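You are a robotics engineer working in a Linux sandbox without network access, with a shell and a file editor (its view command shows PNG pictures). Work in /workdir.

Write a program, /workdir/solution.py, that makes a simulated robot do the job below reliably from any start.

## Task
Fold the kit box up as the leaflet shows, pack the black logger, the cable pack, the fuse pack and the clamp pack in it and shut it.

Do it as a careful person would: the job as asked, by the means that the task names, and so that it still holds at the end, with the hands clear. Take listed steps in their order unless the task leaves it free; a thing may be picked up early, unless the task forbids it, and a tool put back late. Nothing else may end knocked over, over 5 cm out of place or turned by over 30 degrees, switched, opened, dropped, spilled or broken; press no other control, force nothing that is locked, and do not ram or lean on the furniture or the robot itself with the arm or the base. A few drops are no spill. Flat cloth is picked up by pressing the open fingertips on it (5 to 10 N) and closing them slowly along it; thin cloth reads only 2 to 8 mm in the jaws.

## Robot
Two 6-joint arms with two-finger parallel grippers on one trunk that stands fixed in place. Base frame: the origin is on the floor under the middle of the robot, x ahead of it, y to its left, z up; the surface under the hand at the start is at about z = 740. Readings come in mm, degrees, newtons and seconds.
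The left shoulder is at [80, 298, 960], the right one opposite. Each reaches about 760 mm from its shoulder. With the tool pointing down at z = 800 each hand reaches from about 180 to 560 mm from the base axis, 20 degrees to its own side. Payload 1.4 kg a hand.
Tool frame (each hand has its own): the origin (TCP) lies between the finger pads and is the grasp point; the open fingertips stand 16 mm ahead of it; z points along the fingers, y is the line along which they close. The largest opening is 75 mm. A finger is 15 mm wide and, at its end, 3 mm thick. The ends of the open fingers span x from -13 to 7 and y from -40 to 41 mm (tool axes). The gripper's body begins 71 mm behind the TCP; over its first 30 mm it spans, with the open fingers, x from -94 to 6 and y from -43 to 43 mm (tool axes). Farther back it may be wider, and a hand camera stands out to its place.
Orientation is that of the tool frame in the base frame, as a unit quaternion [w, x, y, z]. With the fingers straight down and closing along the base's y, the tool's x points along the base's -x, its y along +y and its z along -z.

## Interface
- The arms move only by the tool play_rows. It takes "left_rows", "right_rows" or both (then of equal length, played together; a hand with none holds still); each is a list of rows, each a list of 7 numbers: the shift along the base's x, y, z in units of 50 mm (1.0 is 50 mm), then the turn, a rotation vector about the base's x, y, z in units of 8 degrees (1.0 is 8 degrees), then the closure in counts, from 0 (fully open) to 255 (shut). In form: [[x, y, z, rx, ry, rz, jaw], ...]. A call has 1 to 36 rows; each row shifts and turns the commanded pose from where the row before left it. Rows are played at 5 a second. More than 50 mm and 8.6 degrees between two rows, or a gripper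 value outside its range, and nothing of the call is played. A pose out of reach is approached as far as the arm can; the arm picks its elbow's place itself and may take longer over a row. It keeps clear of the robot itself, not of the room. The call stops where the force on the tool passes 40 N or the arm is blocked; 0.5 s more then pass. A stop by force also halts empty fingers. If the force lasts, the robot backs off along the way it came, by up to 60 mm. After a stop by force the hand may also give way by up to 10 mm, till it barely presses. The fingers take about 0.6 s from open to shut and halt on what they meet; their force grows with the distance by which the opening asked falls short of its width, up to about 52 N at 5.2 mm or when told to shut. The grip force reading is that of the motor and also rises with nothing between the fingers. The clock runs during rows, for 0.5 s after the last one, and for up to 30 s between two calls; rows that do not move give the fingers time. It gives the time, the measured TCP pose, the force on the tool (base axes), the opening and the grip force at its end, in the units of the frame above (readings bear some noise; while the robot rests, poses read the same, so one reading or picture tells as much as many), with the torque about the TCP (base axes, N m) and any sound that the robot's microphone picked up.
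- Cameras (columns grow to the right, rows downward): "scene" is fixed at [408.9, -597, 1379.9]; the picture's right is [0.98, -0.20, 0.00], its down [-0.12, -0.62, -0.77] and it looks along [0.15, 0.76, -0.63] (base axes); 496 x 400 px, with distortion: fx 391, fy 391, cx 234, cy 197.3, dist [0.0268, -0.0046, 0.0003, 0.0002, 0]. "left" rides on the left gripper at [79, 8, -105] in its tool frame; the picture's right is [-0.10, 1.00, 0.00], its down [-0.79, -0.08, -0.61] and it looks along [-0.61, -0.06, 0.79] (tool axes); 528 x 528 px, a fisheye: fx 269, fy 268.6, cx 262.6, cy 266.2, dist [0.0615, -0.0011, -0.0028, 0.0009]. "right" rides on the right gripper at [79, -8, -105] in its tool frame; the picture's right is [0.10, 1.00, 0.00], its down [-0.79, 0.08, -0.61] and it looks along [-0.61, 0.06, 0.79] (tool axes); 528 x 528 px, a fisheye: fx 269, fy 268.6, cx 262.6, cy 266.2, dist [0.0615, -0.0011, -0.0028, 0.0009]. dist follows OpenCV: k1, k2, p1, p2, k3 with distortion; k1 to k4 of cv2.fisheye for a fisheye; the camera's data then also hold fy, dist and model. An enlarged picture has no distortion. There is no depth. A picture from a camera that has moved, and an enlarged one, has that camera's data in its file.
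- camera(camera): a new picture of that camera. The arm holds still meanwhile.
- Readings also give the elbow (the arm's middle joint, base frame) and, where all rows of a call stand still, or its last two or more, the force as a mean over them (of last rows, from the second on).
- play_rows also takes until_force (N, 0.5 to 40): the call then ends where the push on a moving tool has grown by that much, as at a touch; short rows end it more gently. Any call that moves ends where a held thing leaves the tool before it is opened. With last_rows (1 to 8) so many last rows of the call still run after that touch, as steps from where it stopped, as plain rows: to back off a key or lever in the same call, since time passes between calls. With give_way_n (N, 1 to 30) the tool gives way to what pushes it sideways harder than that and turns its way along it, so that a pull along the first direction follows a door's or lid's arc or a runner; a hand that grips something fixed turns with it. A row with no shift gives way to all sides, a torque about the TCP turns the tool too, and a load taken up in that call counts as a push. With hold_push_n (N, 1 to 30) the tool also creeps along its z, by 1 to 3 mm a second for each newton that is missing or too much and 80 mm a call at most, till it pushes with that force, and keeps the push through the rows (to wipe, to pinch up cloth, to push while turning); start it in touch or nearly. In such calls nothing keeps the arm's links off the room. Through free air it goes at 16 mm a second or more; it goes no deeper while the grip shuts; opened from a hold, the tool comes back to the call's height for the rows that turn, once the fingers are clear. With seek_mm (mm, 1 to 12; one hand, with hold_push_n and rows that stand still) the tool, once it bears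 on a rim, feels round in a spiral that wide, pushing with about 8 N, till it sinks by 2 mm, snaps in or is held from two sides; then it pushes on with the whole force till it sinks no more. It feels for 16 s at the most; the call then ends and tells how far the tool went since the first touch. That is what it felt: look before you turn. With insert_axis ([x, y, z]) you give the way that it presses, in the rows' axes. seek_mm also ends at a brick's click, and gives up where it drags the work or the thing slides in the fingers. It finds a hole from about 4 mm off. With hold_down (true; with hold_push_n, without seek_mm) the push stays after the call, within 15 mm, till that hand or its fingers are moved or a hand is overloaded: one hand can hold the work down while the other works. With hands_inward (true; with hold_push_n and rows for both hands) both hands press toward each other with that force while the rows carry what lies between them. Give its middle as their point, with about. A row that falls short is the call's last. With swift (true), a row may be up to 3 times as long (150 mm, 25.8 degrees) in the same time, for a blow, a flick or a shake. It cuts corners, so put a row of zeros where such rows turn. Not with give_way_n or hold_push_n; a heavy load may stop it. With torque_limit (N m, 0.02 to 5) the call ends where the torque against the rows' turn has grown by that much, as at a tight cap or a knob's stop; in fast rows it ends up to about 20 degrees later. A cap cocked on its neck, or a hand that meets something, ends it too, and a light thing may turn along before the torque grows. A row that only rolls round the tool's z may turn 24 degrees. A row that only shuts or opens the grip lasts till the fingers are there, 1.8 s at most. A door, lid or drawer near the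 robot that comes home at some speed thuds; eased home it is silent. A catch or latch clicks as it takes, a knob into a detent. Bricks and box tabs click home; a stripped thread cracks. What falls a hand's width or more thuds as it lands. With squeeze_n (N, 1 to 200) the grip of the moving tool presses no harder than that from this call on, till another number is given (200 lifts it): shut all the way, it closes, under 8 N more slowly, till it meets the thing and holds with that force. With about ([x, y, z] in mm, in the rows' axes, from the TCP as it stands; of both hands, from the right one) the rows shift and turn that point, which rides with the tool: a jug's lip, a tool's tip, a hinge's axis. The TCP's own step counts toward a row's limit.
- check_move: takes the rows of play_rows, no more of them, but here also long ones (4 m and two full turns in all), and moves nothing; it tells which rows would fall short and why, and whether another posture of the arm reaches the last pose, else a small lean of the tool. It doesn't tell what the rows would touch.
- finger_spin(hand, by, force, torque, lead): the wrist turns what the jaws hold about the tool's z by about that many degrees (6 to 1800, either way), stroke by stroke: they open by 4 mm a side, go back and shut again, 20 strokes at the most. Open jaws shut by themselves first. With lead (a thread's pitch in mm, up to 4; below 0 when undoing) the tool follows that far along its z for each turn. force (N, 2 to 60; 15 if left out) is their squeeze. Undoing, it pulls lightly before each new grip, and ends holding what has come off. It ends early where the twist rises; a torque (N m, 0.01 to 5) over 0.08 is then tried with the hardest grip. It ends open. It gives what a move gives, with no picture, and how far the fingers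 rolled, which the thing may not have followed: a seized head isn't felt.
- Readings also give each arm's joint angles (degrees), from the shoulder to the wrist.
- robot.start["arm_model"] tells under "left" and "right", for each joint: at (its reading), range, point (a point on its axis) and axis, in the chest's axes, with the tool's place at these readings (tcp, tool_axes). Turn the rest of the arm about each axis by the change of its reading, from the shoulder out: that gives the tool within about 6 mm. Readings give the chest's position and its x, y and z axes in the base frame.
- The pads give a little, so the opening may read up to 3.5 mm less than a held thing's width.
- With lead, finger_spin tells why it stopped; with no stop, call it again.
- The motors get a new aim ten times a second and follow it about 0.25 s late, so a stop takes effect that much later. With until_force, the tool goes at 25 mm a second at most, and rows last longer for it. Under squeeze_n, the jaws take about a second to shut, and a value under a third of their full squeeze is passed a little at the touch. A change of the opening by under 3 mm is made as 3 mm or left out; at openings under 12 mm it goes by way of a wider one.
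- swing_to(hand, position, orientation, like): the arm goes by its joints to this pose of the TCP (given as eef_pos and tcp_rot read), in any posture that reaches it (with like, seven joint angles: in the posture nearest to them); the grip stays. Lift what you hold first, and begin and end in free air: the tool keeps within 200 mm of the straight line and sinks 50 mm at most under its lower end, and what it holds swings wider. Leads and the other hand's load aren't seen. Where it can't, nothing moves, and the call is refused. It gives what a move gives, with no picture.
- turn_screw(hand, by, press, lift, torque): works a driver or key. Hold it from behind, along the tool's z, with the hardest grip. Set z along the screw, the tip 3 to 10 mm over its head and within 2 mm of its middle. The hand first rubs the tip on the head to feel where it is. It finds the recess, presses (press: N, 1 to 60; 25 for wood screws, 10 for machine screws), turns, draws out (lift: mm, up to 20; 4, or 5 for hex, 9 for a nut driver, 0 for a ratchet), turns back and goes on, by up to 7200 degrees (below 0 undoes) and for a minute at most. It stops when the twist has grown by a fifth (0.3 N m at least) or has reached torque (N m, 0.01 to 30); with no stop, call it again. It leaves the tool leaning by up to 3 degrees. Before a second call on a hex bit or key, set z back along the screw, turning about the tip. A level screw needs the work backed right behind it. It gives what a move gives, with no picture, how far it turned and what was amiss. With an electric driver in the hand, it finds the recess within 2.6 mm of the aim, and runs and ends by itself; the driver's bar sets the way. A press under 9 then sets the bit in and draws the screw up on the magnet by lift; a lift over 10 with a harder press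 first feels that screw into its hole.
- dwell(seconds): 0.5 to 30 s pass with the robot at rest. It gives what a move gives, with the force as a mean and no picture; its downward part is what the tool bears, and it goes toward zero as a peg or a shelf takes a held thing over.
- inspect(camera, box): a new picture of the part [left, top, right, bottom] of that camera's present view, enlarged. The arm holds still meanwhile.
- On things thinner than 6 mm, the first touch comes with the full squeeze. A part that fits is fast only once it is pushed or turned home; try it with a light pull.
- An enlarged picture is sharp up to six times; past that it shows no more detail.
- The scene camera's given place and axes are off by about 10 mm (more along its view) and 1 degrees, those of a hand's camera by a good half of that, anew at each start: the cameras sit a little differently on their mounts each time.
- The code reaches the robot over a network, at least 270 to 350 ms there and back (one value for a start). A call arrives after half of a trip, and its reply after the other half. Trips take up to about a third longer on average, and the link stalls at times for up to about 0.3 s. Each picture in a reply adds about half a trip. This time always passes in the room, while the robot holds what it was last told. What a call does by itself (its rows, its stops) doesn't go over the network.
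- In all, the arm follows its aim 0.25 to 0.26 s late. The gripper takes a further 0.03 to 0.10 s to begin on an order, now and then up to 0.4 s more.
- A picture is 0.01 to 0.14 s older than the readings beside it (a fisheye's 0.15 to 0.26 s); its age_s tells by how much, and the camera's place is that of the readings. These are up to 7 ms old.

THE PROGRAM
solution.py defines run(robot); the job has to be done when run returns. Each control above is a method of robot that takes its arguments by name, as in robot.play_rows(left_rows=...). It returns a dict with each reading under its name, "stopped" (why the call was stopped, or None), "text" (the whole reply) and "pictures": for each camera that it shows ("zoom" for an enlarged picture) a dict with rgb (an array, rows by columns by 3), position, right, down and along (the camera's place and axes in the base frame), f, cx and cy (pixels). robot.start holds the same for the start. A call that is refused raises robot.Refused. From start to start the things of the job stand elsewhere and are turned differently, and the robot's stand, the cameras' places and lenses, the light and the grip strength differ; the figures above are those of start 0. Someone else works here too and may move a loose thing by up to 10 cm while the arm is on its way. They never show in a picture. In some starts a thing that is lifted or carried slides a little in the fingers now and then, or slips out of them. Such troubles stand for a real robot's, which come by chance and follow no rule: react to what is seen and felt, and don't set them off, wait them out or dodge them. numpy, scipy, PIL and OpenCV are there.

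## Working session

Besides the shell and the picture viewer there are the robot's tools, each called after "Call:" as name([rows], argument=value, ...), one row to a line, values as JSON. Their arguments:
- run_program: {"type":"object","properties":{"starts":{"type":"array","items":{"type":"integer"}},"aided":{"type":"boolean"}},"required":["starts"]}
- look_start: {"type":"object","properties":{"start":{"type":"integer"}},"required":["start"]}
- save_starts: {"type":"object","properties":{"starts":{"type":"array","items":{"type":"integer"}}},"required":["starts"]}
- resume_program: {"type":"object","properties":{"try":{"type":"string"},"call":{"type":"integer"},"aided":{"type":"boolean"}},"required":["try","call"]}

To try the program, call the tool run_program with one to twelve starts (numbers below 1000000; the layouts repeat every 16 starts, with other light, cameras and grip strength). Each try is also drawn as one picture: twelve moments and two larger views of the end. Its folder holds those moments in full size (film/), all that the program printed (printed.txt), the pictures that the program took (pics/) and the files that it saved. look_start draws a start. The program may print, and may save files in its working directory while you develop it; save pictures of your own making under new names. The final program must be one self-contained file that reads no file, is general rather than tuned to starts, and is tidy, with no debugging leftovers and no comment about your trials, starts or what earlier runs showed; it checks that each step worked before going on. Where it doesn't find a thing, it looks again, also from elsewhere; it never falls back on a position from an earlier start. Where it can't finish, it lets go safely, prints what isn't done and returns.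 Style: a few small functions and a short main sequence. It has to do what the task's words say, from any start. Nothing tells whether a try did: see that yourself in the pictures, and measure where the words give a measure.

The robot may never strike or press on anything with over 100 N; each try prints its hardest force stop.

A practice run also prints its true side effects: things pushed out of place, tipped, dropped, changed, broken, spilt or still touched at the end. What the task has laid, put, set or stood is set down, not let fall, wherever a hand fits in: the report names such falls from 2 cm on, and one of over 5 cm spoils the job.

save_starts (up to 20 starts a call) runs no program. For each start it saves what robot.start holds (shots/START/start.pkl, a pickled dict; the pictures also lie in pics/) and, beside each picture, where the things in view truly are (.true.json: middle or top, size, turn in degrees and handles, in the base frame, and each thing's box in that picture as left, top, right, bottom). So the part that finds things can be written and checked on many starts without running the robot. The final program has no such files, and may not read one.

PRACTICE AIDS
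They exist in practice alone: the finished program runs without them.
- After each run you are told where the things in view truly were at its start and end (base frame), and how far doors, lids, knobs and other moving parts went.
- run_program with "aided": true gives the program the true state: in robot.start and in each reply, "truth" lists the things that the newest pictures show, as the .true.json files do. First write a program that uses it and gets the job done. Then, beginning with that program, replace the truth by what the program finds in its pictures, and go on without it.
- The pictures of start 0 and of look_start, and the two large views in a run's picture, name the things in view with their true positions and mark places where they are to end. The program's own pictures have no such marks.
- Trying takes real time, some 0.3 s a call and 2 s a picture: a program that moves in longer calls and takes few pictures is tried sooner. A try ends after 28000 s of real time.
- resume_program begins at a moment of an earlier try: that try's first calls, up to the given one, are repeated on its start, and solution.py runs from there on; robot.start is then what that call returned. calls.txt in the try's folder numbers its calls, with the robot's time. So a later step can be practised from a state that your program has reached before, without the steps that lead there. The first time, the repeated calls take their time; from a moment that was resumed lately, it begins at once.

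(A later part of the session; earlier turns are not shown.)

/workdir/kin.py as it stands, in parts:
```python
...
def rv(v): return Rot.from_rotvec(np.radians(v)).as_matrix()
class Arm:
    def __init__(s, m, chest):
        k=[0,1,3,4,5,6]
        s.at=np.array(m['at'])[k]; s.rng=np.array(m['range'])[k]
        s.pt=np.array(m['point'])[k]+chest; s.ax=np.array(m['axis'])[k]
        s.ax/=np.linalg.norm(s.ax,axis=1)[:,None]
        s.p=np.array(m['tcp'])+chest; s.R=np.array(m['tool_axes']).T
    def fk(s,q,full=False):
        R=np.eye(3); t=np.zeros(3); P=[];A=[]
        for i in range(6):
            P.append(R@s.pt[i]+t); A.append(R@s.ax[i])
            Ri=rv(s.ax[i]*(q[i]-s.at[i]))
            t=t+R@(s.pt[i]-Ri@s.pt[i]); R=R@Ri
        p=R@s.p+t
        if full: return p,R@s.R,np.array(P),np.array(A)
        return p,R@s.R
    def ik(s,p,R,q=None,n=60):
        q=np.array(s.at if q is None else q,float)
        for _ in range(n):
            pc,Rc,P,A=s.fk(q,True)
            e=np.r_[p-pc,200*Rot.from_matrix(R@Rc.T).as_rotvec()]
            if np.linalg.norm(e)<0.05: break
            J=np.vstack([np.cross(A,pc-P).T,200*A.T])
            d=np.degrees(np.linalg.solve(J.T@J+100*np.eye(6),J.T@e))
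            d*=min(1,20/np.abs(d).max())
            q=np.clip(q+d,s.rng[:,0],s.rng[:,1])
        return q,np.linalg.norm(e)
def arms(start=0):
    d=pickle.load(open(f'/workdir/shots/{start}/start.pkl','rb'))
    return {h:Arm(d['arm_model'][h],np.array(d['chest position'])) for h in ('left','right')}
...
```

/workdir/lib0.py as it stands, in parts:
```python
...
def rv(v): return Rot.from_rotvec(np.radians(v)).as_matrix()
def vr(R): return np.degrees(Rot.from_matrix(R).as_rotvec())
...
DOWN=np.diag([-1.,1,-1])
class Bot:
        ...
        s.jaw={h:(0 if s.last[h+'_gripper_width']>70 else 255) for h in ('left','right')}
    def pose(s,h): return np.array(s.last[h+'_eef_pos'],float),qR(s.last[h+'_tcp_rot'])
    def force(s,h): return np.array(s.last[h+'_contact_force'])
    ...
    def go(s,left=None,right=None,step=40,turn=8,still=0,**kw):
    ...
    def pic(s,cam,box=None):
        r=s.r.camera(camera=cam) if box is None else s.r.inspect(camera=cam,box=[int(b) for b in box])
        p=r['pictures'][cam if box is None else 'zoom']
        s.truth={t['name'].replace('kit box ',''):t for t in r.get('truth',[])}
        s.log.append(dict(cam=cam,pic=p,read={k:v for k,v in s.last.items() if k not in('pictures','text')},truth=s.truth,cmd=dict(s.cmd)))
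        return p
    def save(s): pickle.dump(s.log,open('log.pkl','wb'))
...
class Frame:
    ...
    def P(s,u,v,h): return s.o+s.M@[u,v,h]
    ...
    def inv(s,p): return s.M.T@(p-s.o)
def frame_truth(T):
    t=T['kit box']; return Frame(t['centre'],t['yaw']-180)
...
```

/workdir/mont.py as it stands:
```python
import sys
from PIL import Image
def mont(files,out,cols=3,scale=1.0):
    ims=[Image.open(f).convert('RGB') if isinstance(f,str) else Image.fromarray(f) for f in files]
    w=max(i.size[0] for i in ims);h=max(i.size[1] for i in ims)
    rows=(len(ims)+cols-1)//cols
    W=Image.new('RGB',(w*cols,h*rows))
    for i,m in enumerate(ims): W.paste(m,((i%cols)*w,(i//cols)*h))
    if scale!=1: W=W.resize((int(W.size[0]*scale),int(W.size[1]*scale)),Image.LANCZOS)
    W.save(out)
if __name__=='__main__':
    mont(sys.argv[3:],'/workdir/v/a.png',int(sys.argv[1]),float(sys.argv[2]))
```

Call:
run_program(starts=[13], aided=true)

```text
start 13: the program ran to its end; ended at 41 s after 32 calls; force stops 0; side effects: kit box is still touched; picture: runs/005_start13/film.png
truly, at the start (base frame, mm): kit box middle [443.0, 120.0, 741.0], turned -173.0 degrees; black logger middle [343.0, -296.0, 749.0], turned 59.0 degrees; kit box inside top [443.0, 119.0, 743.0], turned -173.0 degrees; cable pack middle [537.0, -328.0, 749.0], turned 2.0 degrees; fuse pack middle [352.0, 429.0, 748.0], turned 20.0 degrees; clamp pack middle [482.0, 400.0, 749.0], turned -171.0 degrees; kit box right front ear middle [315.0, 218.0, 741.0], turned to -0.0 degrees (shut 90.0, open 0.0); kit box right side middle [328.0, 107.0, 741.0], turned to 0.0 degrees (shut 90.0, open 0.0); kit box right back ear middle [341.0, -3.0, 741.0], turned to 0.0 degrees (shut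 90.0, open 0.0); kit box right lid wing middle [364.0, -111.0, 741.0], turned to 0.0 degrees (shut 90.0, open 0.0); kit box front wall middle [430.0, 231.0, 741.0], turned to -0.0 degrees (shut 90.0, open 0.0); kit box wall top middle [427.0, 258.0, 741.0], turned to -0.0 degrees (shut 90.0, open 0.0); kit box inner wall middle [423.0, 286.0, 741.0], turned to -0.0 degrees (shut 90.0, open 0.0); kit box back wall middle [456.0, 10.0, 741.0], turned to -0.0 degrees (shut 90.0, open 0.0); kit box lid middle [468.0, -96.0, 741.0], turned to 0.0 degrees (shut 90.0, open 0.0); kit box lid flap middle [480.0, -196.0, 741.0], turned to 0.0 degrees (shut 90.0, open 0.0)
truly, at the end (base frame, mm): kit box middle [451.0, 124.0, 741.0], turned -175.0 degrees; black logger middle [343.0, -296.0, 749.0], turned 59.0 degrees; kit box inside top [451.0, 123.0, 743.0], turned -175.0 degrees; cable pack middle [537.0, -328.0, 749.0], turned 2.0 degrees; clamp pack middle [482.0, 400.0, 749.0], turned -171.0 degrees; kit box back wall middle [460.0, 13.0, 741.0], turned to 0.0 degrees (shut 90.0, open 0.0); kit box right side middle [335.0, 115.0, 741.0], turned to 0.0 degrees (shut 90.0, open 0.0); kit box right front ear middle [326.0, 227.0, 742.0], turned to 0.0 degrees (shut 90.0, open 0.0); kit box left back ear middle [576.0, 24.0, 742.0], turned to 0.0 degrees (shut 90.0, open 0.0); kit box left side middle [567.0, 134.0, 742.0], turned to 0.1 degrees (shut 90.0, open 0.0); kit box front wall middle [442.0, 235.0, 742.0], turned to 0.0 degrees (shut 90.0, open 0.0); kit box right back ear middle [344.0, 4.0, 742.0], turned to 0.1 degrees (shut 90.0, open 0.0); kit box wall top middle [439.0, 263.0, 742.0], turned to -0.0 degrees (shut 90.0, open 0.0); kit box lid middle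 [469.0, -92.0, 741.0], turned to -0.0 degrees (shut 90.0, open 0.0); kit box inner wall middle [437.0, 290.0, 742.0], turned to -0.0 degrees (shut 90.0, open 0.0); kit box left lid wing middle [575.0, -87.0, 741.0], turned to 0.0 degrees (shut 90.0, open 0.0)
truly, parts that move: kit box right front ear turns from 90 (shut) to 0 (open) degrees: -0 at the start, -0 to -0 on the way, 0 at the end; kit box right side turns from 90 (shut) to 0 (open) degrees: 0 at the start, 0 to 0 on the way, 0 at the end; kit box right back ear turns from 90 (shut) to 0 (open) degrees: 0 at the start, 0 to 0.1 on the way, 0.1 at the end; kit box right lid wing turns from 90 (shut) to 0 (open) degrees: 0 at the start, 0 to 0 on the way, 0 at the end; kit box front wall turns from 90 (shut) to 0 (open) degrees: -0 at the start, -0 to -0 on the way, 0 at the end; kit box wall top turns from 90 (shut) to 0 (open) degrees: -0 at the start, -0 to -0 on the way, -0 at the end; kit box inner wall turns from 90 (shut) to 0 (open) degrees: -0 at the start, -0 to -0 on the way, -0 at the end; kit box back wall turns from 90 (shut) to 0 (open) degrees: -0 at the start, -0 to -0 on the way, 0 at the end
20 right p [470.5  58.1 789.7] lag [ 0.9  2.5 15.4] [-0.1 -1.  -0.4] F [ 1.2 -0.5  1.3] w 0.0
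5 right p [471.2  58.3 775.4] lag [ 1.6  2.7 16.1] [-0.1 -1.2 -0.5] F [0.1 0.7 0.6] w 0.0
0 right p [471.9  58.6 771.3] lag [ 2.3  3.  17. ] [-0.  -1.3 -0.4] F [0.4 0.4 0.6] w 0.0
-5 right p [472.6  59.  767.8] lag [ 3.   3.4 18.5] [ 0.1 -1.4 -0.4] F [1.  0.6 0.3] w 0.0
-10 right p [472.7  59.2 762.6] lag [ 3.1  3.6 18.3] [ 0.2 -1.4 -0.5] F [-0.2  0.5  1.3] w 0.0
-15 right p [473.   59.3 761.5] lag [ 3.4  3.7 22.2] [ 0.1 -1.4 -0.4] F [-1.1 -1.7  4. ] w 0.0
-20 right p [473.   59.3 761.1] lag [ 3.4  3.7 26.8] [ 0.2 -1.3 -0.4] F [-1.1 -1.5  6.1] w 0.0
20 left p [308.  139.5 795.6] lag [ 1.7 -4.   5.3] [-1.4  0.2  0.7] F [-0.3 -0.8  2. ] w 75.0
5 left p [308.1 139.4 780.2] lag [ 1.8 -4.1  4.9] [-1.4  0.2  0.6] F [ 0.1 -0.8  2.3] w 75.0
0 left p [308.8 138.3 776. ] lag [ 2.5 -5.2  5.7] [-1.5  0.1  0.7] F [-0.7  0.1  2.6] w 75.0
-5 left p [308.5 138.6 771.4] lag [ 2.2 -4.9  6.1] [-1.4  0.1  0.5] F [-0.8 -0.2  3.9] w 75.0
-10 left p [308.4 138.7 771. ] lag [ 2.1 -4.8 10.7] [-1.3  0.1  0.5] F [-2.7 -0.6  8.9] w 74.9
down box ([443.0, 120.0, 741.0], -173.0, 0) {}
-150 left p [309.9 139.4 770.9] lag [-6.4 -5.3  6.6] [-1.1  0.3 -0.2] F [-5.6 -0.4  8.5] w 75.0
[  35.  -157.2    0.8]
-140 left p [311.5 139.8 770. ] lag [-14.7  -6.2   5.7] [-1.2  1.8 -0.8] F [-10.   -1.2  12.4] w 75.0
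[  35.6 -156.3    0.6]
-130 left p [313.4 139.9 768.9] lag [-22.7  -7.3   4.6] [-1.4  3.9 -1. ] F [-11.8  -2.9  14.1] w 75.0
[  35.6 -155.5    0.5]
-120 left p [315.1 140.7 767.5] lag [-30.9  -7.7   3.2] [-1.6  6.  -1.4] F [-12.2  -2.8  15.7] w 75.0
[  36.4 -154.7    0.2]
in box ([443.0, 120.0, 741.0], -173.0, 0) {}
0 left p [332.1 150.3 770.1] lag [-13.9   1.9  -0.2] [-0.1  2.7 -0.1] F [-3.6  1.1  1.3] w 75.0
[  43.7 -135.     1.1]
0 box ([450.0, 124.0, 741.0], -175.0, 0) {}
8 left p [332.8 150.4 770.8] lag [-13.2   2.   -7.5] [-0.1  2.7 -0.1] F [-2.8  1.5 -0.5] w 75.0
[  43.8 -134.3    1.8]
8 box ([451.0, 124.0, 741.0], -175.0, 0) {}
16 left p [333.4 150.7 772.3] lag [-12.6   2.3 -14. ] [ 0.   2.9 -0.1] F [-1.3 -0.2 -2.3] w 75.0
[  44.1 -133.7    3.3]
16 box ([451.0, 124.0, 741.0], -175.0, 0) {}
24 left p [337.9 148.8 782.4] lag [ -8.1   0.4 -11.9] [-0.3  1.7  0.1] F [-0.1 -0.2 -1.9] w 75.0
[  41.3 -128.9   12.9]
24 box ([451.0, 124.0, 741.0], -175.0, 0) {}
```

```bash
cd /workdir; d=$(ls -d runs/* | tail -1); echo $d; cat $d/printed.txt; python3 mont.py 4 0.9 $(ls $d/pics/*.png | tail -n +4)
```

```text
runs/005_start13
20 right p [470.5  58.1 789.7] lag [ 0.9  2.5 15.4] [-0.1 -1.  -0.4] F [ 1.2 -0.5  1.3] w 0.0
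5 right p [471.2  58.3 775.4] lag [ 1.6  2.7 16.1] [-0.1 -1.2 -0.5] F [0.1 0.7 0.6] w 0.0
0 right p [471.9  58.6 771.3] lag [ 2.3  3.  17. ] [-0.  -1.3 -0.4] F [0.4 0.4 0.6] w 0.0
-5 right p [472.6  59.  767.8] lag [ 3.   3.4 18.5] [ 0.1 -1.4 -0.4] F [1.  0.6 0.3] w 0.0
-10 right p [472.7  59.2 762.6] lag [ 3.1  3.6 18.3] [ 0.2 -1.4 -0.5] F [-0.2  0.5  1.3] w 0.0
-15 right p [473.   59.3 761.5] lag [ 3.4  3.7 22.2] [ 0.1 -1.4 -0.4] F [-1.1 -1.7  4. ] w 0.0
-20 right p [473.   59.3 761.1] lag [ 3.4  3.7 26.8] [ 0.2 -1.3 -0.4] F [-1.1 -1.5  6.1] w 0.0
20 left p [308.  139.5 795.6] lag [ 1.7 -4.   5.3] [-1.4  0.2  0.7] F [-0.3 -0.8  2. ] w 75.0
5 left p [308.1 139.4 780.2] lag [ 1.8 -4.1  4.9] [-1.4  0.2  0.6] F [ 0.1 -0.8  2.3] w 75.0
0 left p [308.8 138.3 776. ] lag [ 2.5 -5.2  5.7] [-1.5  0.1  0.7] F [-0.7  0.1  2.6] w 75.0
-5 left p [308.5 138.6 771.4] lag [ 2.2 -4.9  6.1] [-1.4  0.1  0.5] F [-0.8 -0.2  3.9] w 75.0
-10 left p [308.4 138.7 771. ] lag [ 2.1 -4.8 10.7] [-1.3  0.1  0.5] F [-2.7 -0.6  8.9] w 74.9
down box ([443.0, 120.0, 741.0], -173.0, 0) {}
-150 left p [309.9 139.4 770.9] lag [-6.4 -5.3  6.6] [-1.1  0.3 -0.2] F [-5.6 -0.4  8.5] w 75.0
[  35.  -157.2    0.8]
-140 left p [311.5 139.8 770. ] lag [-14.7  -6.2   5.7] [-1.2  1.8 -0.8] F [-10.   -1.2  12.4] w 75.0
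[  35.6 -156.3    0.6]
-130 left p [313.4 139.9 768.9] lag [-22.7  -7.3   4.6] [-1.4  3.9 -1. ] F [-11.8  -2.9  14.1] w 75.0
[  35.6 -155.5    0.5]
-120 left p [315.1 140.7 767.5] lag [-30.9  -7.7   3.2] [-1.6  6.  -1.4] F [-12.2  -2.8  15.7] w 75.0
[  36.4 -154.7    0.2]
in box ([443.0, 120.0, 741.0], -173.0, 0) {}
0 left p [332.1 150.3 770.1] lag [-13.9   1.9  -0.2] [-0.1  2.7 -0.1] F [-3.6  1.1  1.3] w 75.0
[  43.7 -135.     1.1]
0 box ([450.0, 124.0, 741.0], -175.0, 0) {}
8 left p [332.8 150.4 770.8] lag [-13.2   2.   -7.5] [-0.1  2.7 -0.1] F [-2.8  1.5 -0.5] w 75.0
[  43.8 -134.3    1.8]
8 box ([451.0, 124.0, 741.0], -175.0, 0) {}
16 left p [333.4 150.7 772.3] lag [-12.6   2.3 -14. ] [ 0.   2.9 -0.1] F [-1.3 -0.2 -2.3] w 75.0
[  44.1 -133.7    3.3]
16 box ([451.0, 124.0, 741.0], -175.0, 0) {}
24 left p [337.9 148.8 782.4] lag [ -8.1   0.4 -11.9] [-0.3  1.7  0.1] F [-0.1 -0.2 -1.9] w 75.0
[  41.3 -128.9   12.9]
24 box ([451.0, 124.0, 741.0], -175.0, 0) {}
```

View /workdir/v/a.png

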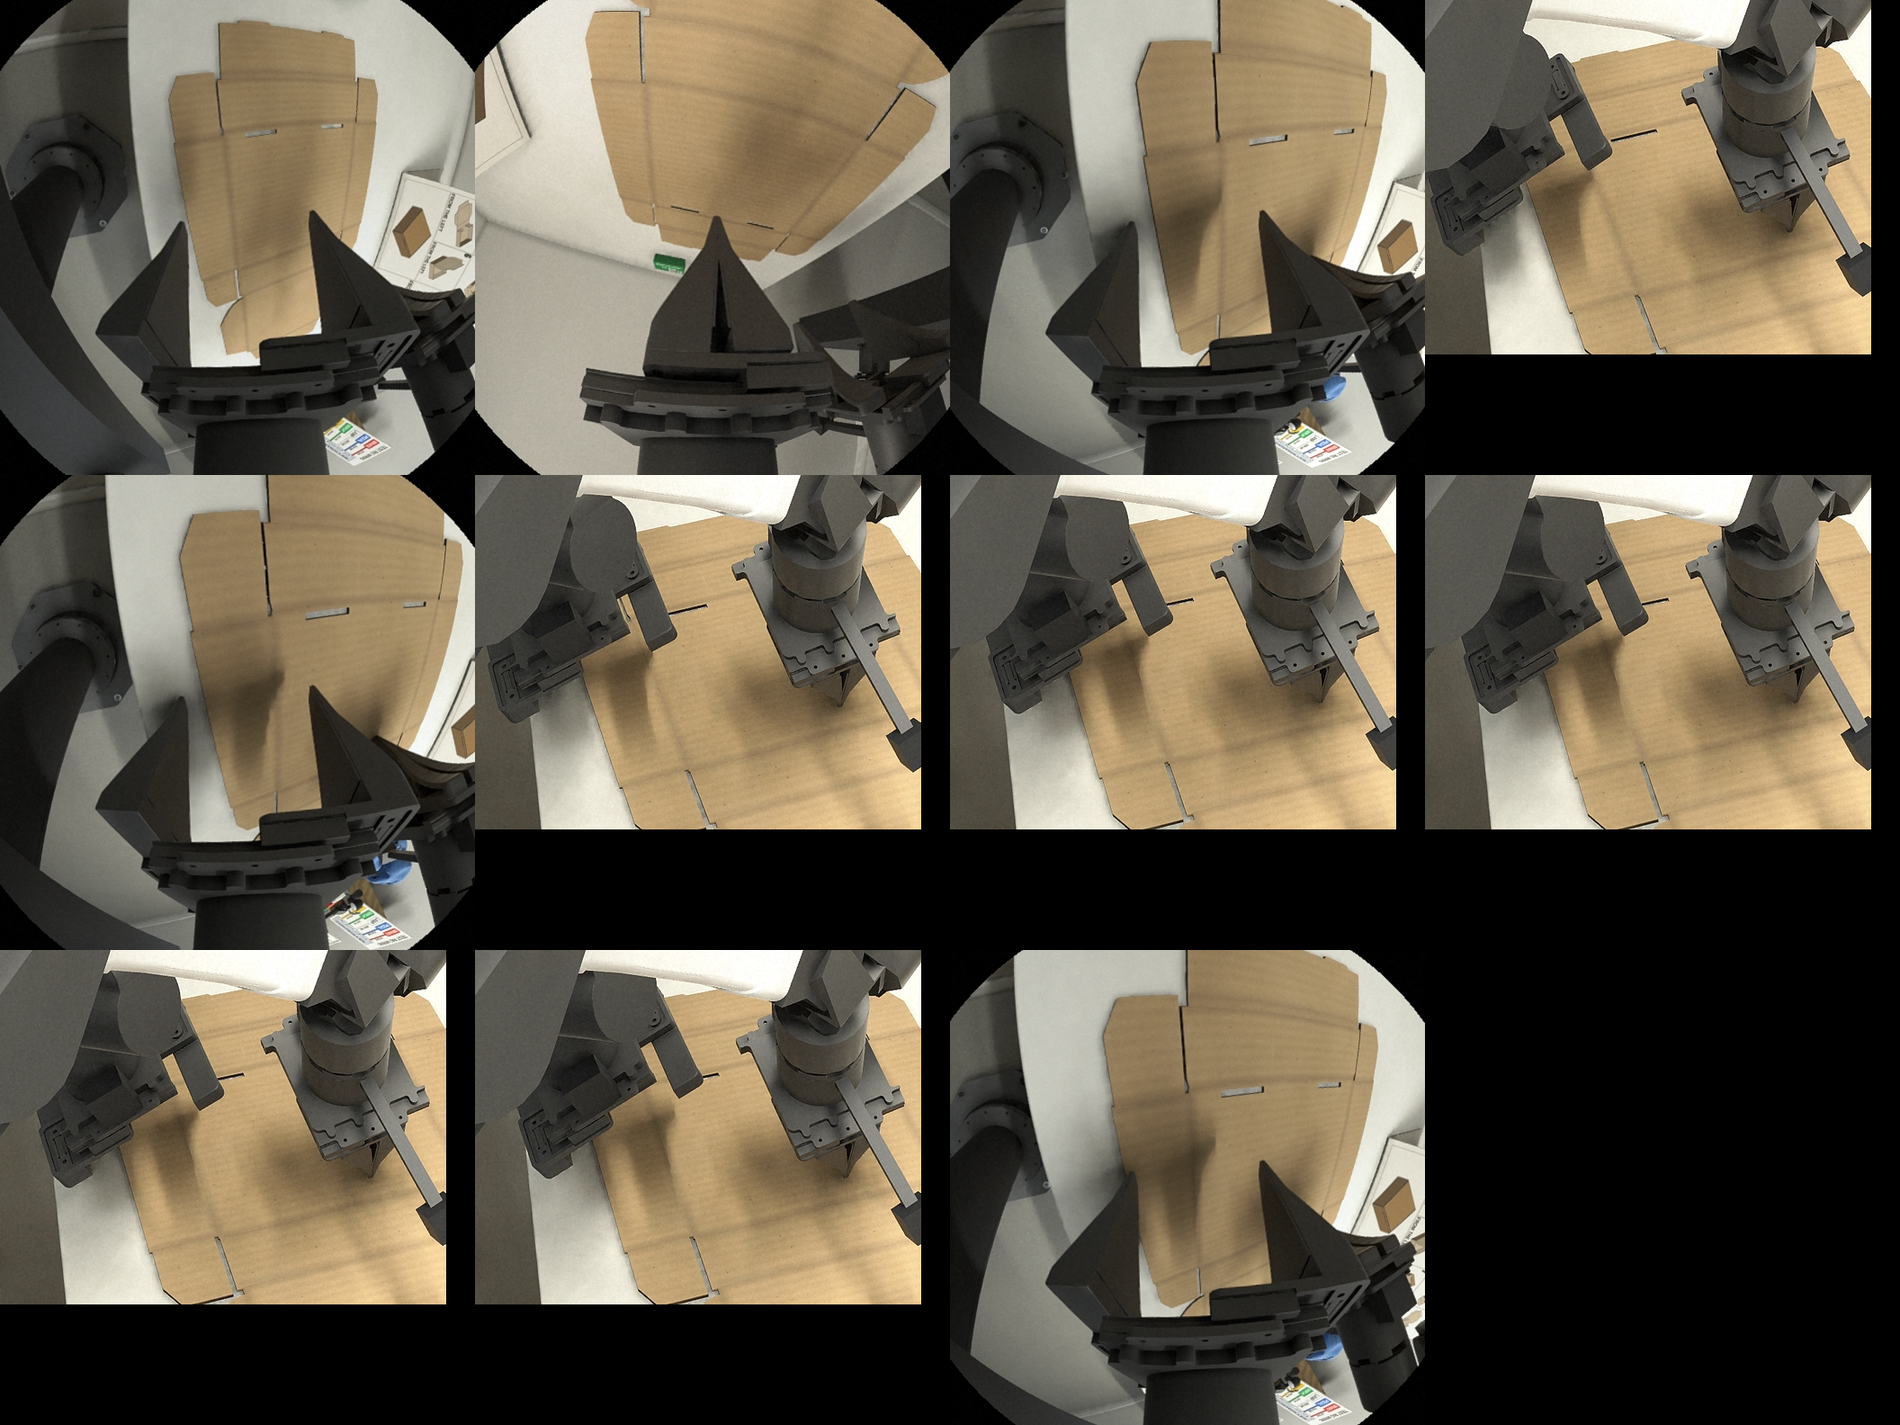

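```bash
cd /workdir; python3 - <<'EOF'
s=open('kin.py').read()
cls=s[s.index('class Arm'):s.index('def arms')]
open('lib0.py','a').write(cls+'''
def joints(r,h): return np.array(r[h+'_joint angles'])[[0,1,3,4,5,6]]
''')
EOF
cat > e3.py <<'EOF'
def run(robot):
    b=Bot(robot); T={t['name']:t for t in robot.start['truth']}; F=frame_truth(T)
    A={h:Arm(robot.start['arm_model'][h],np.array(robot.start['chest position'])) for h in ('left','right')}
    rng=np.random.default_rng(int(F.o[0]))
    park={'left':([290,300,980],DOWN),'right':([290,-300,980],DOWN)}
    b.go(left=[park['left']],right=[park['right']])
    for h in ('left','right'):
        n=0
        while n<22:
            p=F.P(rng.uniform(-50,120) if h=='left' else rng.uniform(-220,40),rng.uniform(-130,110),rng.uniform(70,170))
            sh=np.array([60,300 if h=='left' else -300]); az=np.degrees(np.arctan2(p[1]-sh[1],p[0]-sh[0]))
            R=rv([0,0,az])@rv([rng.uniform(-30,30),rng.uniform(-40,15),0])@DOWN@rv([0,0,rng.uniform(-95,95)])
            if p[0]<300: continue
            p0,R0=b.cmd[h]; ok=True; q=joints(b.last,h)
            for t in np.linspace(0,1,8):
                q,e=A[h].ik(p0+t*(p-p0),rv(t*vr(R@R0.T))@R0,q)
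                ok&=e<1 and (np.minimum(q-A[h].rng[:,0],A[h].rng[:,1]-q)>6).all()
            if not ok: continue
            n+=1
            b.go(**{h:[(p,R,0 if n%2 else 255)]},still=2); b.pic(h)
        b.go(**{h:[(None,None,0),(b.cmd[h][0]+[0,0,50],None),park[h]]})
    b.save()
EOF
cat lib0.py e3.py > solution.py
```

```text
(no output)
```

Call:
run_program(starts=[13,8,1], aided=true)

```text
start 13: the program ran to its end; ended at 173 s after 91 calls; force stops 0; side effects: none; picture: runs/006_start13/film.png
truly, at the start (base frame, mm): kit box middle [443.0, 120.0, 741.0], turned -173.0 degrees; black logger middle [343.0, -296.0, 749.0], turned 59.0 degrees; kit box inside top [443.0, 119.0, 743.0], turned -173.0 degrees; cable pack middle [537.0, -328.0, 749.0], turned 2.0 degrees; fuse pack middle [352.0, 429.0, 748.0], turned 20.0 degrees; clamp pack middle [482.0, 400.0, 749.0], turned -171.0 degrees; kit box right front ear middle [315.0, 218.0, 741.0], turned to -0.0 degrees (shut 90.0, open 0.0); kit box right side middle [328.0, 107.0, 741.0], turned to 0.0 degrees (shut 90.0, open 0.0); kit box right back ear middle [341.0, -3.0, 741.0], turned to 0.0 degrees (shut 90.0, open 0.0); kit box right lid wing middle [364.0, -111.0, 741.0], turned to 0.0 degrees (shut 90.0, open 0.0); kit box front wall middle [430.0, 231.0, 741.0], turned to -0.0 degrees (shut 90.0, open 0.0); kit box wall top middle [427.0, 258.0, 741.0], turned to -0.0 degrees (shut 90.0, open 0.0); kit box inner wall middle [423.0, 286.0, 741.0], turned to -0.0 degrees (shut 90.0, open 0.0); kit box back wall middle [456.0, 10.0, 741.0], turned to -0.0 degrees (shut 90.0, open 0.0); kit box lid middle [468.0, -96.0, 741.0], turned to 0.0 degrees (shut 90.0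, open 0.0); kit box lid flap middle [480.0, -196.0, 741.0], turned to 0.0 degrees (shut 90.0, open 0.0)
truly, at the end (base frame, mm): kit box middle [443.0, 120.0, 741.0], turned -173.0 degrees; black logger middle [343.0, -296.0, 749.0], turned 59.0 degrees; kit box inside top [443.0, 119.0, 743.0], turned -173.0 degrees; cable pack middle [537.0, -328.0, 749.0], turned 2.0 degrees; fuse pack middle [352.0, 429.0, 748.0], turned 20.0 degrees; clamp pack middle [482.0, 400.0, 749.0], turned -171.0 degrees; kit box right front ear middle [315.0, 218.0, 741.0], turned to -0.0 degrees (shut 90.0, open 0.0); kit box inner wall middle [423.0, 286.0, 741.0], turned to -0.0 degrees (shut 90.0, open 0.0); kit box wall top middle [427.0, 258.0, 741.0], turned to -0.0 degrees (shut 90.0, open 0.0); kit box front wall middle [430.0, 231.0, 741.0], turned to -0.0 degrees (shut 90.0, open 0.0); kit box right side middle [328.0, 107.0, 741.0], turned to 0.0 degrees (shut 90.0, open 0.0); kit box right lid wing middle [364.0, -111.0, 741.0], turned to 0.0 degrees (shut 90.0, open 0.0); kit box lid flap middle [480.0, -196.0, 741.0], turned to 0.0 degrees (shut 90.0, open 0.0); kit box left front ear middle [545.0, 245.0, 741.0], turned to -0.0 degrees (shut 90.0, open 0.0); folded blue t-shirt middle [457.0, -536.0, 769.0], turned -89.0 degrees; kit box lid middle [468.0, -96.0, 741.0], turned to 0.0 degrees (shut 90.0, open 0.0)
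truly, parts that move: kit box right front ear turns from 90 (shut) to 0 (open) degrees: -0 at the start, -0 to -0 on the way, -0 at the end; kit box right side turns from 90 (shut) to 0 (open) degrees: 0 at the start, 0 to 0 on the way, 0 at the end; kit box right back ear turns from 90 (shut) to 0 (open) degrees: 0 at the start, 0 to 0 on the way, 0 at the end; kit box right lid wing turns from 90 (shut) to 0 (open) degrees: 0 at the start, 0 to 0 on the way, 0 at the end; kit box front wall turns from 90 (shut) to 0 (open) degrees: -0 at the start, -0 to -0 on the way, -0 at the end; kit box wall top turns from 90 (shut) to 0 (open) degrees: -0 at the start, -0 to -0 on the way, -0 at the end; kit box inner wall turns from 90 (shut) to 0 (open) degrees: -0 at the start, -0 to -0 on the way, -0 at the end; kit box back wall turns from 90 (shut) to 0 (open) degrees: -0 at the start, -0 to -0 on the way, -0 at the end

start 8: the program ran to its end; ended at 180 s after 91 calls; force stops 0; side effects: none; picture: runs/006_start8/film.png
truly, at the start (base frame, mm): kit box middle [458.0, 143.0, 741.0], turned 174.0 degrees; black logger middle [324.0, -292.0, 749.0], turned -65.0 degrees; kit box inside top [457.0, 141.0, 743.0], turned 174.0 degrees; cable pack middle [586.0, -237.0, 749.0], turned -127.0 degrees; fuse pack middle [287.0, 111.0, 748.0], turned 69.0 degrees; clamp pack middle [430.0, 415.0, 749.0], turned 179.0 degrees; kit box right side middle [342.0, 155.0, 741.0], turned to 0.0 degrees (shut 90.0, open 0.0); kit box right lid wing middle [328.0, -65.0, 741.0], turned to 0.0 degrees (shut 90.0, open 0.0); kit box right front ear middle [354.0, 267.0, 741.0], turned to -0.0 degrees (shut 90.0, open 0.0); kit box lid middle [434.0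, -73.0, 741.0], turned to 0.0 degrees (shut 90.0, open 0.0); kit box right back ear middle [330.0, 45.0, 741.0], turned to 0.0 degrees (shut 90.0, open 0.0); kit box lid flap middle [423.0, -174.0, 741.0], turned to 0.0 degrees (shut 90.0, open 0.0); kit box front wall middle [470.0, 253.0, 741.0], turned to -0.0 degrees (shut 90.0, open 0.0); kit box wall top middle [473.0, 281.0, 741.0], turned to -0.0 degrees (shut 90.0, open 0.0); kit box back wall middle [445.0, 32.0, 741.0], turned to -0.0 degrees (shut 90.0, open 0.0); kit box inner wall middle [476.0, 308.0, 741.0], turned to -0.0 degrees (shut 90.0, open 0.0)
truly, at the end (base frame, mm): kit box middle [458.0, 143.0, 741.0], turned 174.0 degrees; black logger middle [324.0, -292.0, 749.0], turned -65.0 degrees; kit box inside top [457.0, 141.0, 743.0], turned 174.0 degrees; cable pack middle [586.0, -237.0, 749.0], turned -127.0 degrees; fuse pack middle [287.0, 111.0, 748.0], turned 69.0 degrees; clamp pack middle [430.0, 415.0, 749.0], turned 179.0 degrees; kit box right front ear middle [354.0, 267.0, 741.0], turned to -0.0 degrees (shut 90.0, open 0.0); kit box right side middle [342.0, 155.0, 741.0], turned to 0.0 degrees (shut 90.0, open 0.0); kit box wall top middle [473.0, 281.0, 741.0], turned to -0.0 degrees (shut 90.0, open 0.0); kit box front wall middle [470.0, 253.0, 741.0], turned to -0.0 degrees (shut 90.0, open 0.0); kit box inner wall middle [476.0, 308.0, 741.0], turned to -0.0 degrees (shut 90.0, open 0.0); kit box lid flap middle [423.0, -174.0, 741.0], turned to 0.0 degrees (shut 90.0, open 0.0); kit box right lid wing middle [328.0, -65.0, 741.0], turned to 0.0 degrees (shut 90.0, open 0.0); kit box right back ear middle [330.0, 45.0, 741.0], turned to 0.0 degrees (shut 90.0, open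 0.0); folded blue t-shirt middle [457.0, -536.0, 769.0], turned -89.0 degrees; kit box lid middle [434.0, -73.0, 741.0], turned to 0.0 degrees (shut 90.0, open 0.0)
truly, parts that move: kit box right side turns from 90 (shut) to 0 (open) degrees: 0 at the start, 0 to 0 on the way, 0 at the end; kit box right lid wing turns from 90 (shut) to 0 (open) degrees: 0 at the start, 0 to 0 on the way, 0 at the end; kit box right front ear turns from 90 (shut) to 0 (open) degrees: -0 at the start, -0 to -0 on the way, -0 at the end; kit box lid turns from 90 (shut) to 0 (open) degrees: 0 at the start, 0 to 0 on the way, 0 at the end; kit box right back ear turns from 90 (shut) to 0 (open) degrees: 0 at the start, 0 to 0 on the way, 0 at the end; kit box lid flap turns from 90 (shut) to 0 (open) degrees: 0 at the start, 0 to 0 on the way, 0 at the end; kit box front wall turns from 90 (shut) to 0 (open) degrees: -0 at the start, -0 to -0 on the way, -0 at the end; kit box wall top turns from 90 (shut) to 0 (open) degrees: -0 at the start, -0 to -0 on the way, -0 at the end

start 1: the program ran to its end; ended at 183 s after 91 calls; force stops 0; side effects: none; picture: runs/006_start1/film.png
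truly, at the start (base frame, mm): kit box middle [454.0, 86.0, 741.0], turned 172.0 degrees; black logger middle [383.0, -314.0, 749.0], turned -25.0 degrees; kit box inside top [454.0, 84.0, 743.0], turned 172.0 degrees; cable pack middle [532.0, -316.0, 749.0], turned -177.0 degrees; fuse pack middle [395.0, 336.0, 748.0], turned 119.0 degrees; clamp pack middle [639.0, 270.0, 749.0], turned -58.0 degrees; kit box right lid wing middle [317.0, -117.0, 741.0], turned to 0.0 degrees (shut 90.0, open 0.0); kit box right front ear middle [355.0, 214.0, 741.0], turned to -0.0 degrees (shut 90.0, open 0.0); kit box right side middle [339.0, 102.0, 741.0], turned to 0.0 degrees (shut 90.0, open 0.0); kit box right back ear middle [323.0, -7.0, 741.0], turned to 0.0 degrees (shut 90.0, open 0.0); kit box lid middle [423.0, -129.0, 741.0], turned to 0.0 degrees (shut 90.0, open 0.0); kit box front wall middle [470.0, 196.0, 741.0], turned to -0.0 degrees (shut 90.0, open 0.0); kit box wall top middle [474.0, 224.0, 741.0], turned to -0.0 degrees (shut 90.0, open 0.0); kit box back wall middle [438.0, -24.0, 741.0], turned to -0.0 degrees (shut 90.0, open 0.0); kit box inner wall middle [478.0, 251.0, 741.0], turned to -0.0 degrees (shut 90.0, open 0.0); kit box lid flap middle [408.0, -230.0, 741.0], turned to 0.0 degrees (shut 90.0, open 0.0)
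truly, at the end (base frame, mm): kit box middle [454.0, 86.0, 741.0], turned 172.0 degrees; black logger middle [383.0, -314.0, 749.0], turned -25.0 degrees; kit box inside top [454.0, 84.0, 743.0], turned 172.0 degrees; cable pack middle [532.0, -316.0, 749.0], turned -177.0 degrees; fuse pack middle [395.0, 336.0, 748.0], turned 119.0 degrees; clamp pack middle [639.0, 270.0, 749.0], turned -58.0 degrees; kit box right front ear middle [355.0, 214.0, 741.0], turned to -0.0 degrees (shut 90.0, open 0.0); kit box lid flap middle [408.0, -230.0, 741.0], turned to 0.0 degrees (shut 90.0, open 0.0); kit box right lid wing middle [317.0, -117.0, 741.0], turned to 0.0 degrees (shut 90.0, open 0.0); kit box inner wall middle [478.0, 251.0, 741.0], turned to -0.0 degrees (shut 90.0, open 0.0); kit box wall top middle [474.0, 224.0, 741.0], turned to -0.0 degrees (shut 90.0, open 0.0); kit box right side middle [339.0, 102.0, 741.0], turned to 0.0 degrees (shut 90.0, open 0.0); kit box front wall middle [470.0, 196.0, 741.0], turned to -0.0 degrees (shut 90.0, open 0.0); kit box lid middle [423.0, -129.0, 741.0], turned to 0.0 degrees (shut 90.0, open 0.0); folded blue t-shirt middle [457.0, -536.0, 769.0], turned -89.0 degrees; folded blue t-shirt middle [474.0, -531.0, 749.0], turned -91.0 degrees
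truly, parts that move: kit box right lid wing turns from 90 (shut) to 0 (open) degrees: 0 at the start, 0 to 0 on the way, 0 at the end; kit box right front ear turns from 90 (shut) to 0 (open) degrees: -0 at the start, -0 to -0 on the way, -0 at the end; kit box right side turns from 90 (shut) to 0 (open) degrees: 0 at the start, 0 to 0 on the way, 0 at the end; kit box right back ear turns from 90 (shut) to 0 (open) degrees: 0 at the start, 0 to 0 on the way, 0 at the end; kit box lid turns from 90 (shut) to 0 (open) degrees: 0 at the start, 0 to 0 on the way, 0 at the end; kit box front wall turns from 90 (shut) to 0 (open) degrees: -0 at the start, -0 to -0 on the way, -0 at the end; kit box wall top turns from 90 (shut) to 0 (open) degrees: -0 at the start, -0 to -0 on the way, -0 at the end; kit box back wall turns from 90 (shut) to 0 (open) degrees: -0 at the start, -0 to -0 on the way, -0 at the end
```

```bash
cd /workdir; cat > vis0.py <<'EOF'
import numpy as np, cv2
from scipy.ndimage import map_coordinates
def cam_R(c): return np.array([c['right'],c['down'],c['along']],float).T
def pix(c,X):
    """camera-frame points -> pixels"""
    r=np.hypot(X[...,0],X[...,1])+1e-9
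    if c.get('model')=='fisheye':
        t=np.arctan2(r,X[...,2]); k=c['dist']; t2=t*t
        s=t*(1+t2*(k[0]+t2*(k[1]+t2*(k[2]+t2*k[3]))))/r
    else:
        s=1/np.maximum(X[...,2],1e-3)
        if 'dist' in c: r2=np.minimum((r*s)**2,2); s=s*(1+r2*(c['dist'][0]+r2*c['dist'][1]))
    return np.stack([c['cx']+c['f']*X[...,0]*s,c['cy']+c.get('fy',c['f'])*X[...,1]*s],-1)
HALF=[(193.2,0),(189.9,0),(189.9,32),(193.2,35),(193.2,65),(189.9,68),(189.9,86.1),(137.2,89.2),(137.2,93.1),(86,93.1),(86,95),(143.9,95),(143.9,128.8),(123.7,139),(84.3,139),(84.3,140.8),(-84.3,140.8),(-84.3,139.1),(-120.6,139.1),(-140,129.3),(-140,95.3),(-84.3,95.3),(-84.3,92),(-136.9,92),(-136.9,88.3),(-142.3,88.3),(-144,96),(-149.7,104),(-162,114.4),(-186.9,128.6),(-277.5,128.6),(-293.3,88.5),(-300.7,88.3),(-301,82.6),(-341.2,70.7),(-341.2,0)][1:]
OUT=np.array(HALF+[(u,-v) for u,v in HALF[::-1]])
def outline_samples(step=6):
    P=[];T=[]
    for a,b in zip(OUT,np.roll(OUT,-1,0)):
        L=np.linalg.norm(b-a)
        if L<9: continue
        if 91<abs(a[1])<96 and 91<abs(b[1])<96: continue
        n=max(1,int(L/step))
        for t in (np.arange(n)+.5)/n: P.append([*(a+t*(b-a)),3]); T.append([*((b-a)/L),0])
    return np.array(P),np.array(T)
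def cardness(rgb):
    f=rgb.astype('f4'); g=f.sum(2); px=f[(g>np.percentile(g,80))]
    sat=(px[:,0]-px[:,2])/px.sum(1); w=np.median(px[sat<np.percentile(sat,30)],0)
    f=f/w
    return f[...,0]-f[...,2],f.mean(2)
def fit_flat(c,R,p,P,T,ranges=(30,18,10,5,3)):
    """R,p: camera pose in box frame"""
    E,G=cardness(c['rgb']); E=cv2.GaussianBlur(E,(0,0),0.7)
    for rg in ranges:
        for it in range(2):
            X=(P-p)@R; x=pix(c,X); t=pix(c,(P+T-p)@R)-x; t/=np.linalg.norm(t,axis=1)[:,None]
            n=np.c_[t[:,1],-t[:,0]]
            o=pix(c,(P+np.cross(T,[0,0,1])-p)@R)-x; n*=np.sign((o*n).sum(1))[:,None]
            s=np.arange(-rg-4,rg+4.01,.5); xy=x[:,None]+s[None,:,None]*n[:,None]
            e=map_coordinates(E,[xy[...,1],xy[...,0]],order=1); g=map_coordinates(G,[xy[...,1],xy[...,0]],order=1)
            d=e[:,6:-10]-e[:,10:-6]; d[g[:,16:]<.45]=0
            k=np.argmax(d[:,1:-1],1)+1; i=np.arange(len(k)); a,b_,c_=d[i,k-1],d[i,k],d[i,k+1]
            r=s[8:-8][k]+.25*np.clip((a-c_)/(a-2*b_+c_-1e-9),-1,1)
            ok=(b_>.08)&(np.hypot(x[:,0]-c['cx'],x[:,1]-c['cy'])<285)
            J=np.stack([((pix(c,X+(np.cross(X,ax) *1e-3 if j<3 else -ax*.1))-x)*n).sum(1) for j,ax in enumerate(np.r_[np.eye(3),np.eye(3)])],1)
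            dx=np.zeros(6)
            for _ in range(6):
                res=r-J@dx; w=ok/(1+(res/(rg/6))**2)**2
                dx=np.linalg.solve(J.T@(J*w[:,None])+1e-5*np.eye(6),J.T@(w*r))
            p=p+R@dx[3:]*.1; R=R@cv2.Rodrigues(dx[:3]*1e-3)[0]
    res=r-J@dx; good=ok&(abs(res)<1)
    cov=np.linalg.inv(J[good].T@J[good]+1e-9*np.eye(6))*.3**2
    return R,p,good.sum(),np.sqrt(np.mean(res[good]**2)),np.sqrt(np.diag(cov))*np.r_[[.0573]*3,[.1]*3],(x,n,res,good)
EOF
cat > a3.py <<'EOF'
exec(open('lib0.py').read()); exec(open('vis0.py').read())
import json
P,T=outline_samples(); data={}; resid=np.zeros((len(P),2))
for st in (13,8,1):
    L=pickle.load(open(f'runs/006_start{st}/log.pkl','rb'))
    tr={t['name']:t for t in json.load(open(f'shots/{st}/pics/000_left.true.json'))['things']}
    F=frame_truth(tr); M=F.M@np.diag([1,-1,1])  # right handed: v flipped
    for l in L:
        c=l['pic']; R0=M.T@cam_R(c); p0=M.T@(c['position']-F.o)
        R,p,n,rms,sd,(x,nn,res,good)=fit_flat(c,R0,p0,P,T)
        h=l['cam']; tp=np.array(l['read'][h+'_eef_pos']); tpc=cam_R(c).T@(tp-c['position'])
        l['fit']=(M@R,M@p+F.o,n,sd)
        if st==13: print(h,n,round(rms,2),sd,'rot',vr(M@R@cam_R(c).T),'tcp',M@(p+R@tpc)+F.o-tp)
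        if n>100: resid[good,0]+=res[good]*np.linalg.norm(P[good]-p,axis=1)/c['f']; resid[good,1]+=1
        del c['rgb']
    data[st]=L
pickle.dump(data,open('cal.pkl','wb'))
r=resid[:,0]/np.maximum(resid[:,1],1)
print([(int(P[i,0]),int(P[i,1]),round(r[i],1)) for i in range(0,len(P),4)].__repr__().replace('np.float64',''))
EOF
python3 a3.py
```

```text
left 129 0.14 [0.  0.1 0.  0.5 0.3 0.1] rot [ 2.8 -0.6  1.6] tcp [-3.2 10.   0.3]
left 118 0.16 [0.1 0.1 0.  0.6 0.3 0.2] rot [1.6 1.9 1.4] tcp [-3.2 -5.5 -2. ]
left 119 0.14 [0.1 0.1 0.  0.7 0.2 0.2] rot [ 2.4 -0.1  0.8] tcp [ 3.3 -0.8  0.5]
left 61 0.13 [0.2 0.3 0.2 1.2 1.1 0.8] rot [1.9 0.3 1.1] tcp [ 3.7 -3.5 -0.9]
left 154 0.2 [0.  0.  0.  0.2 0.2 0.1] rot [ 2.8 -0.5  0.8] tcp [ 2.4 -1.3  1.4]
left 152 0.16 [0.  0.1 0.  0.3 0.3 0.2] rot [ 2.6 -0.1  1.3] tcp [-5.5  6.7  1.7]
left 130 0.19 [0.  0.  0.  0.1 0.3 0.3] rot [3.6 0.6 0.7] tcp [-6.4  8.7 -2.8]
left 170 0.17 [0.1 0.  0.  0.2 0.3 0.1] rot [ 2.8 -0.6  0.5] tcp [-2.7  2.8  3.5]
left 131 0.15 [0.  0.  0.  0.2 0.2 0.1] rot [2.7 1.  0.7] tcp [ 3.3 -2.6 -1.8]
left 111 0.18 [0.  0.  0.  0.3 0.2 0.2] rot [3.6 0.4 0.5] tcp [-2.1 12.8 -1.1]
left 161 0.17 [0.1 0.1 0.  0.4 0.4 0.1] rot [2.7 0.  0.7] tcp [-5.   2.1  2.1]
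left 178 0.16 [0.  0.  0.  0.2 0.1 0.1] rot [2.6 2.2 1.2] tcp [-10.    0.7  -1.9]
left 181 0.2 [0.  0.  0.  0.3 0.3 0.1] rot [2.6 1.2 0.4] tcp [-2.5 -1.3  1.6]
left 135 0.18 [0.1 0.  0.  0.3 0.4 0.1] rot [2.3 0.5 0.9] tcp [ 1.  -2.6  1.1]
left 92 0.17 [0.  0.  0.  0.2 0.2 0.1] rot [2.8 0.4 2. ] tcp [-4.3 11.6 -2.8]
left 150 0.16 [0.  0.1 0.  0.4 0.2 0.1] rot [ 3.5 -0.4  0.8] tcp [-4.5  9.6  2.7]
left 160 0.16 [0.  0.  0.  0.2 0.2 0.1] rot [3.1 0.6 0.8] tcp [-5.9 -0.2 -1.3]
left 143 0.16 [0.  0.  0.  0.1 0.2 0.1] rot [2.4 2.  1.3] tcp [-9.5  1.  -3.4]
left 162 0.16 [0.  0.  0.  0.3 0.2 0.1] rot [ 3.3 -0.6  0.9] tcp [-2.5 10.2  1.4]
left 167 0.19 [0.  0.  0.  0.2 0.2 0.1] rot [2.6 0.7 0.7] tcp [-4.  -4.1  2.5]
left 121 0.19 [0.  0.1 0.1 0.4 0.3 0.1] rot [2.9 0.  1. ] tcp [-5.1  5.2  2.7]
left 161 0.18 [0.  0.  0.  0.2 0.2 0.1] rot [2.  1.7 1.3] tcp [-7.6 -3.  -1.5]
right 122 0.14 [0.1 0.1 0.1 0.6 0.4 0.5] rot [-0.7 -0.7  3.2] tcp [ 6.2  3.1 -8.7]
right 145 0.17 [0.  0.  0.  0.2 0.2 0.1] rot [-1.3 -1.4  3.1] tcp [ 5.3  1.8 -7.1]
right 107 0.15 [0.1 0.1 0.  0.5 0.3 0.3] rot [-1.8 -0.8  3.4] tcp [ 4.4  1.4 -4.6]
right 176 0.18 [0.  0.  0.  0.1 0.2 0.1] rot [-2.1  1.   3. ] tcp [ 6.1 -2.8 -5.5]
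right 77 0.17 [0.3 0.1 0.  0.5 0.9 0.6] rot [-1.8 -1.1  3.1] tcp [ 4.2 -3.  -6.9]
right 143 0.18 [0.1 0.  0.  0.2 0.3 0.2] rot [-0.7 -1.2  3.4] tcp [  3.   -2.4 -11.4]
right 175 0.18 [0.  0.  0.  0.2 0.2 0.1] rot [-1.2  0.   3.5] tcp [ 1.5 -2.9 -4.8]
right 186 0.17 [0.  0.  0.  0.1 0.1 0. ] rot [-0.4 -1.5  2.9] tcp [ 2.4 -3.7 -8.4]
right 144 0.17 [0.  0.1 0.  0.3 0.2 0.1] rot [-2.3  0.2  2.9] tcp [ 4.6  3.8 -9. ]
right 197 0.21 [0.  0.  0.  0.1 0.2 0. ] rot [-0.1 -0.5  3.4] tcp [ 5.  -0.2 -5.7]
right 98 0.19 [0.1 0.1 0.  0.4 0.4 0.3] rot [-1.8  0.1  3.3] tcp [ 5.6 -4.5 -5.8]
right 119 0.25 [0.  0.1 0.  0.4 0.2 0.2] rot [-0.9  0.7  3.2] tcp [ 5.3  4.1 -6.5]
right 195 0.22 [0.  0.  0.  0.1 0.1 0.1] rot [-1.9 -0.8  3.2] tcp [ 5.8 -2.6 -5.5]
right 126 0.24 [0.  0.  0.  0.2 0.2 0.1] rot [-1.4 -0.9  3.2] tcp [ 3.9  6.8 -4.9]
right 144 0.15 [0.  0.  0.  0.2 0.2 0.1] rot [-0.4 -1.4  3.4] tcp [ 4.2  2.9 -7.4]
right 103 0.14 [0.  0.1 0.1 0.6 0.2 0.3] rot [-0.7 -1.   3. ] tcp [ 2.9  4.6 -7.5]
right 96 0.16 [0.1 0.1 0.  0.3 0.5 0.2] rot [-0.7 -0.6  3.5] tcp [ 3.  -0.8 -7.6]
right 139 0.21 [0.  0.  0.  0.2 0.1 0.2] rot [-2.5 -0.7  2.8] tcp [ 4.1  4.  -6.3]
right 102 0.21 [0.1 0.  0.1 0.2 0.5 0.2] rot [-1.4 -1.4  3.1] tcp [ 7.6  5.  -4.1]
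right 85 0.15 [0.1 0.2 0.1 0.8 0.7 0.5] rot [-1.7  0.1  3.6] tcp [-0.1 -2.4 -7.7]
right 129 0.16 [0.1 0.  0.  0.2 0.4 0.2] rot [ 0.6 -0.8  2.8] tcp [ 1.6 -4.4 -7.3]
right 112 0.16 [0.1 0.1 0.  0.4 0.6 0.4] rot [-1.6  0.7  2.9] tcp [ 6.2 -1.7 -2.6]
[(189, 3, (0.1)), (189, 28, (0.2)), (193, 56, (-0.0)), (189, 83, (0.2)), (166, 87, (-0.0)), (140, 89, (-0.0)), (143, 118, (-0.1)), (127, 137, (-0.1)), (100, 139, (-0.1)), (75, 140, (-0.0)), (51, 140, (0.0)), (27, 140, (0.1)), (3, 140, (0.1)), (-21, 140, (0.1)), (-45, 140, (0.1)), (-69, 140, (0.1)), (-93, 139, (-0.1)), (-117, 139, (-0.1)), (-140, 125, (0.1)), (-140, 98, (0.1)), (-165, 116, (0.1)), (-189, 128, (-0.2)), (-214, 128, (-0.0)), (-238, 128, (-0.1)), (-262, 128, (-0.1)), (-280, 120, (-0.0)), (-289, 97, (-0.1)), (-317, 77, (0.0)), (-341, 67, (-0.0)), (-341, 41, (0.0)), (-341, 16, (0.0)), (-341, -9, (0.0)), (-341, -35, (0.1)), (-341, -61, (0.0)), (-324, -75, (0.1)), (-292, -91, (-0.1)), (-283, -114, (0.0)), (-268, -128, (-0.0)), (-244, -128, (-0.0)), (-220, -128, (-0.1)), (-195, -128, (-0.1)), (-171, -119, (0.2)), (-146, -100, (-0.3)), (-140, -119, (0.1)), (-123, -137, (-0.2)), (-99, -139, (-0.1)), (-75, -140, (0.0)), (-51, -140, (0.1)), (-27, -140, (0.1)), (-3, -140, (0.1)), (21, -140, (0.1)), (45, -140, (0.1)), (69, -140, (-0.0)), (94, -139, (-0.1)), (120, -139, (-0.1)), (143, -125, (-0.3)), (143, -98, (-0.2)), (160, -87, (0.0)), (186, -86, (-0.2)), (193, -62, (-0.1)), (193, -38, (-0.2)), (189, -9, (0.1))]
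```

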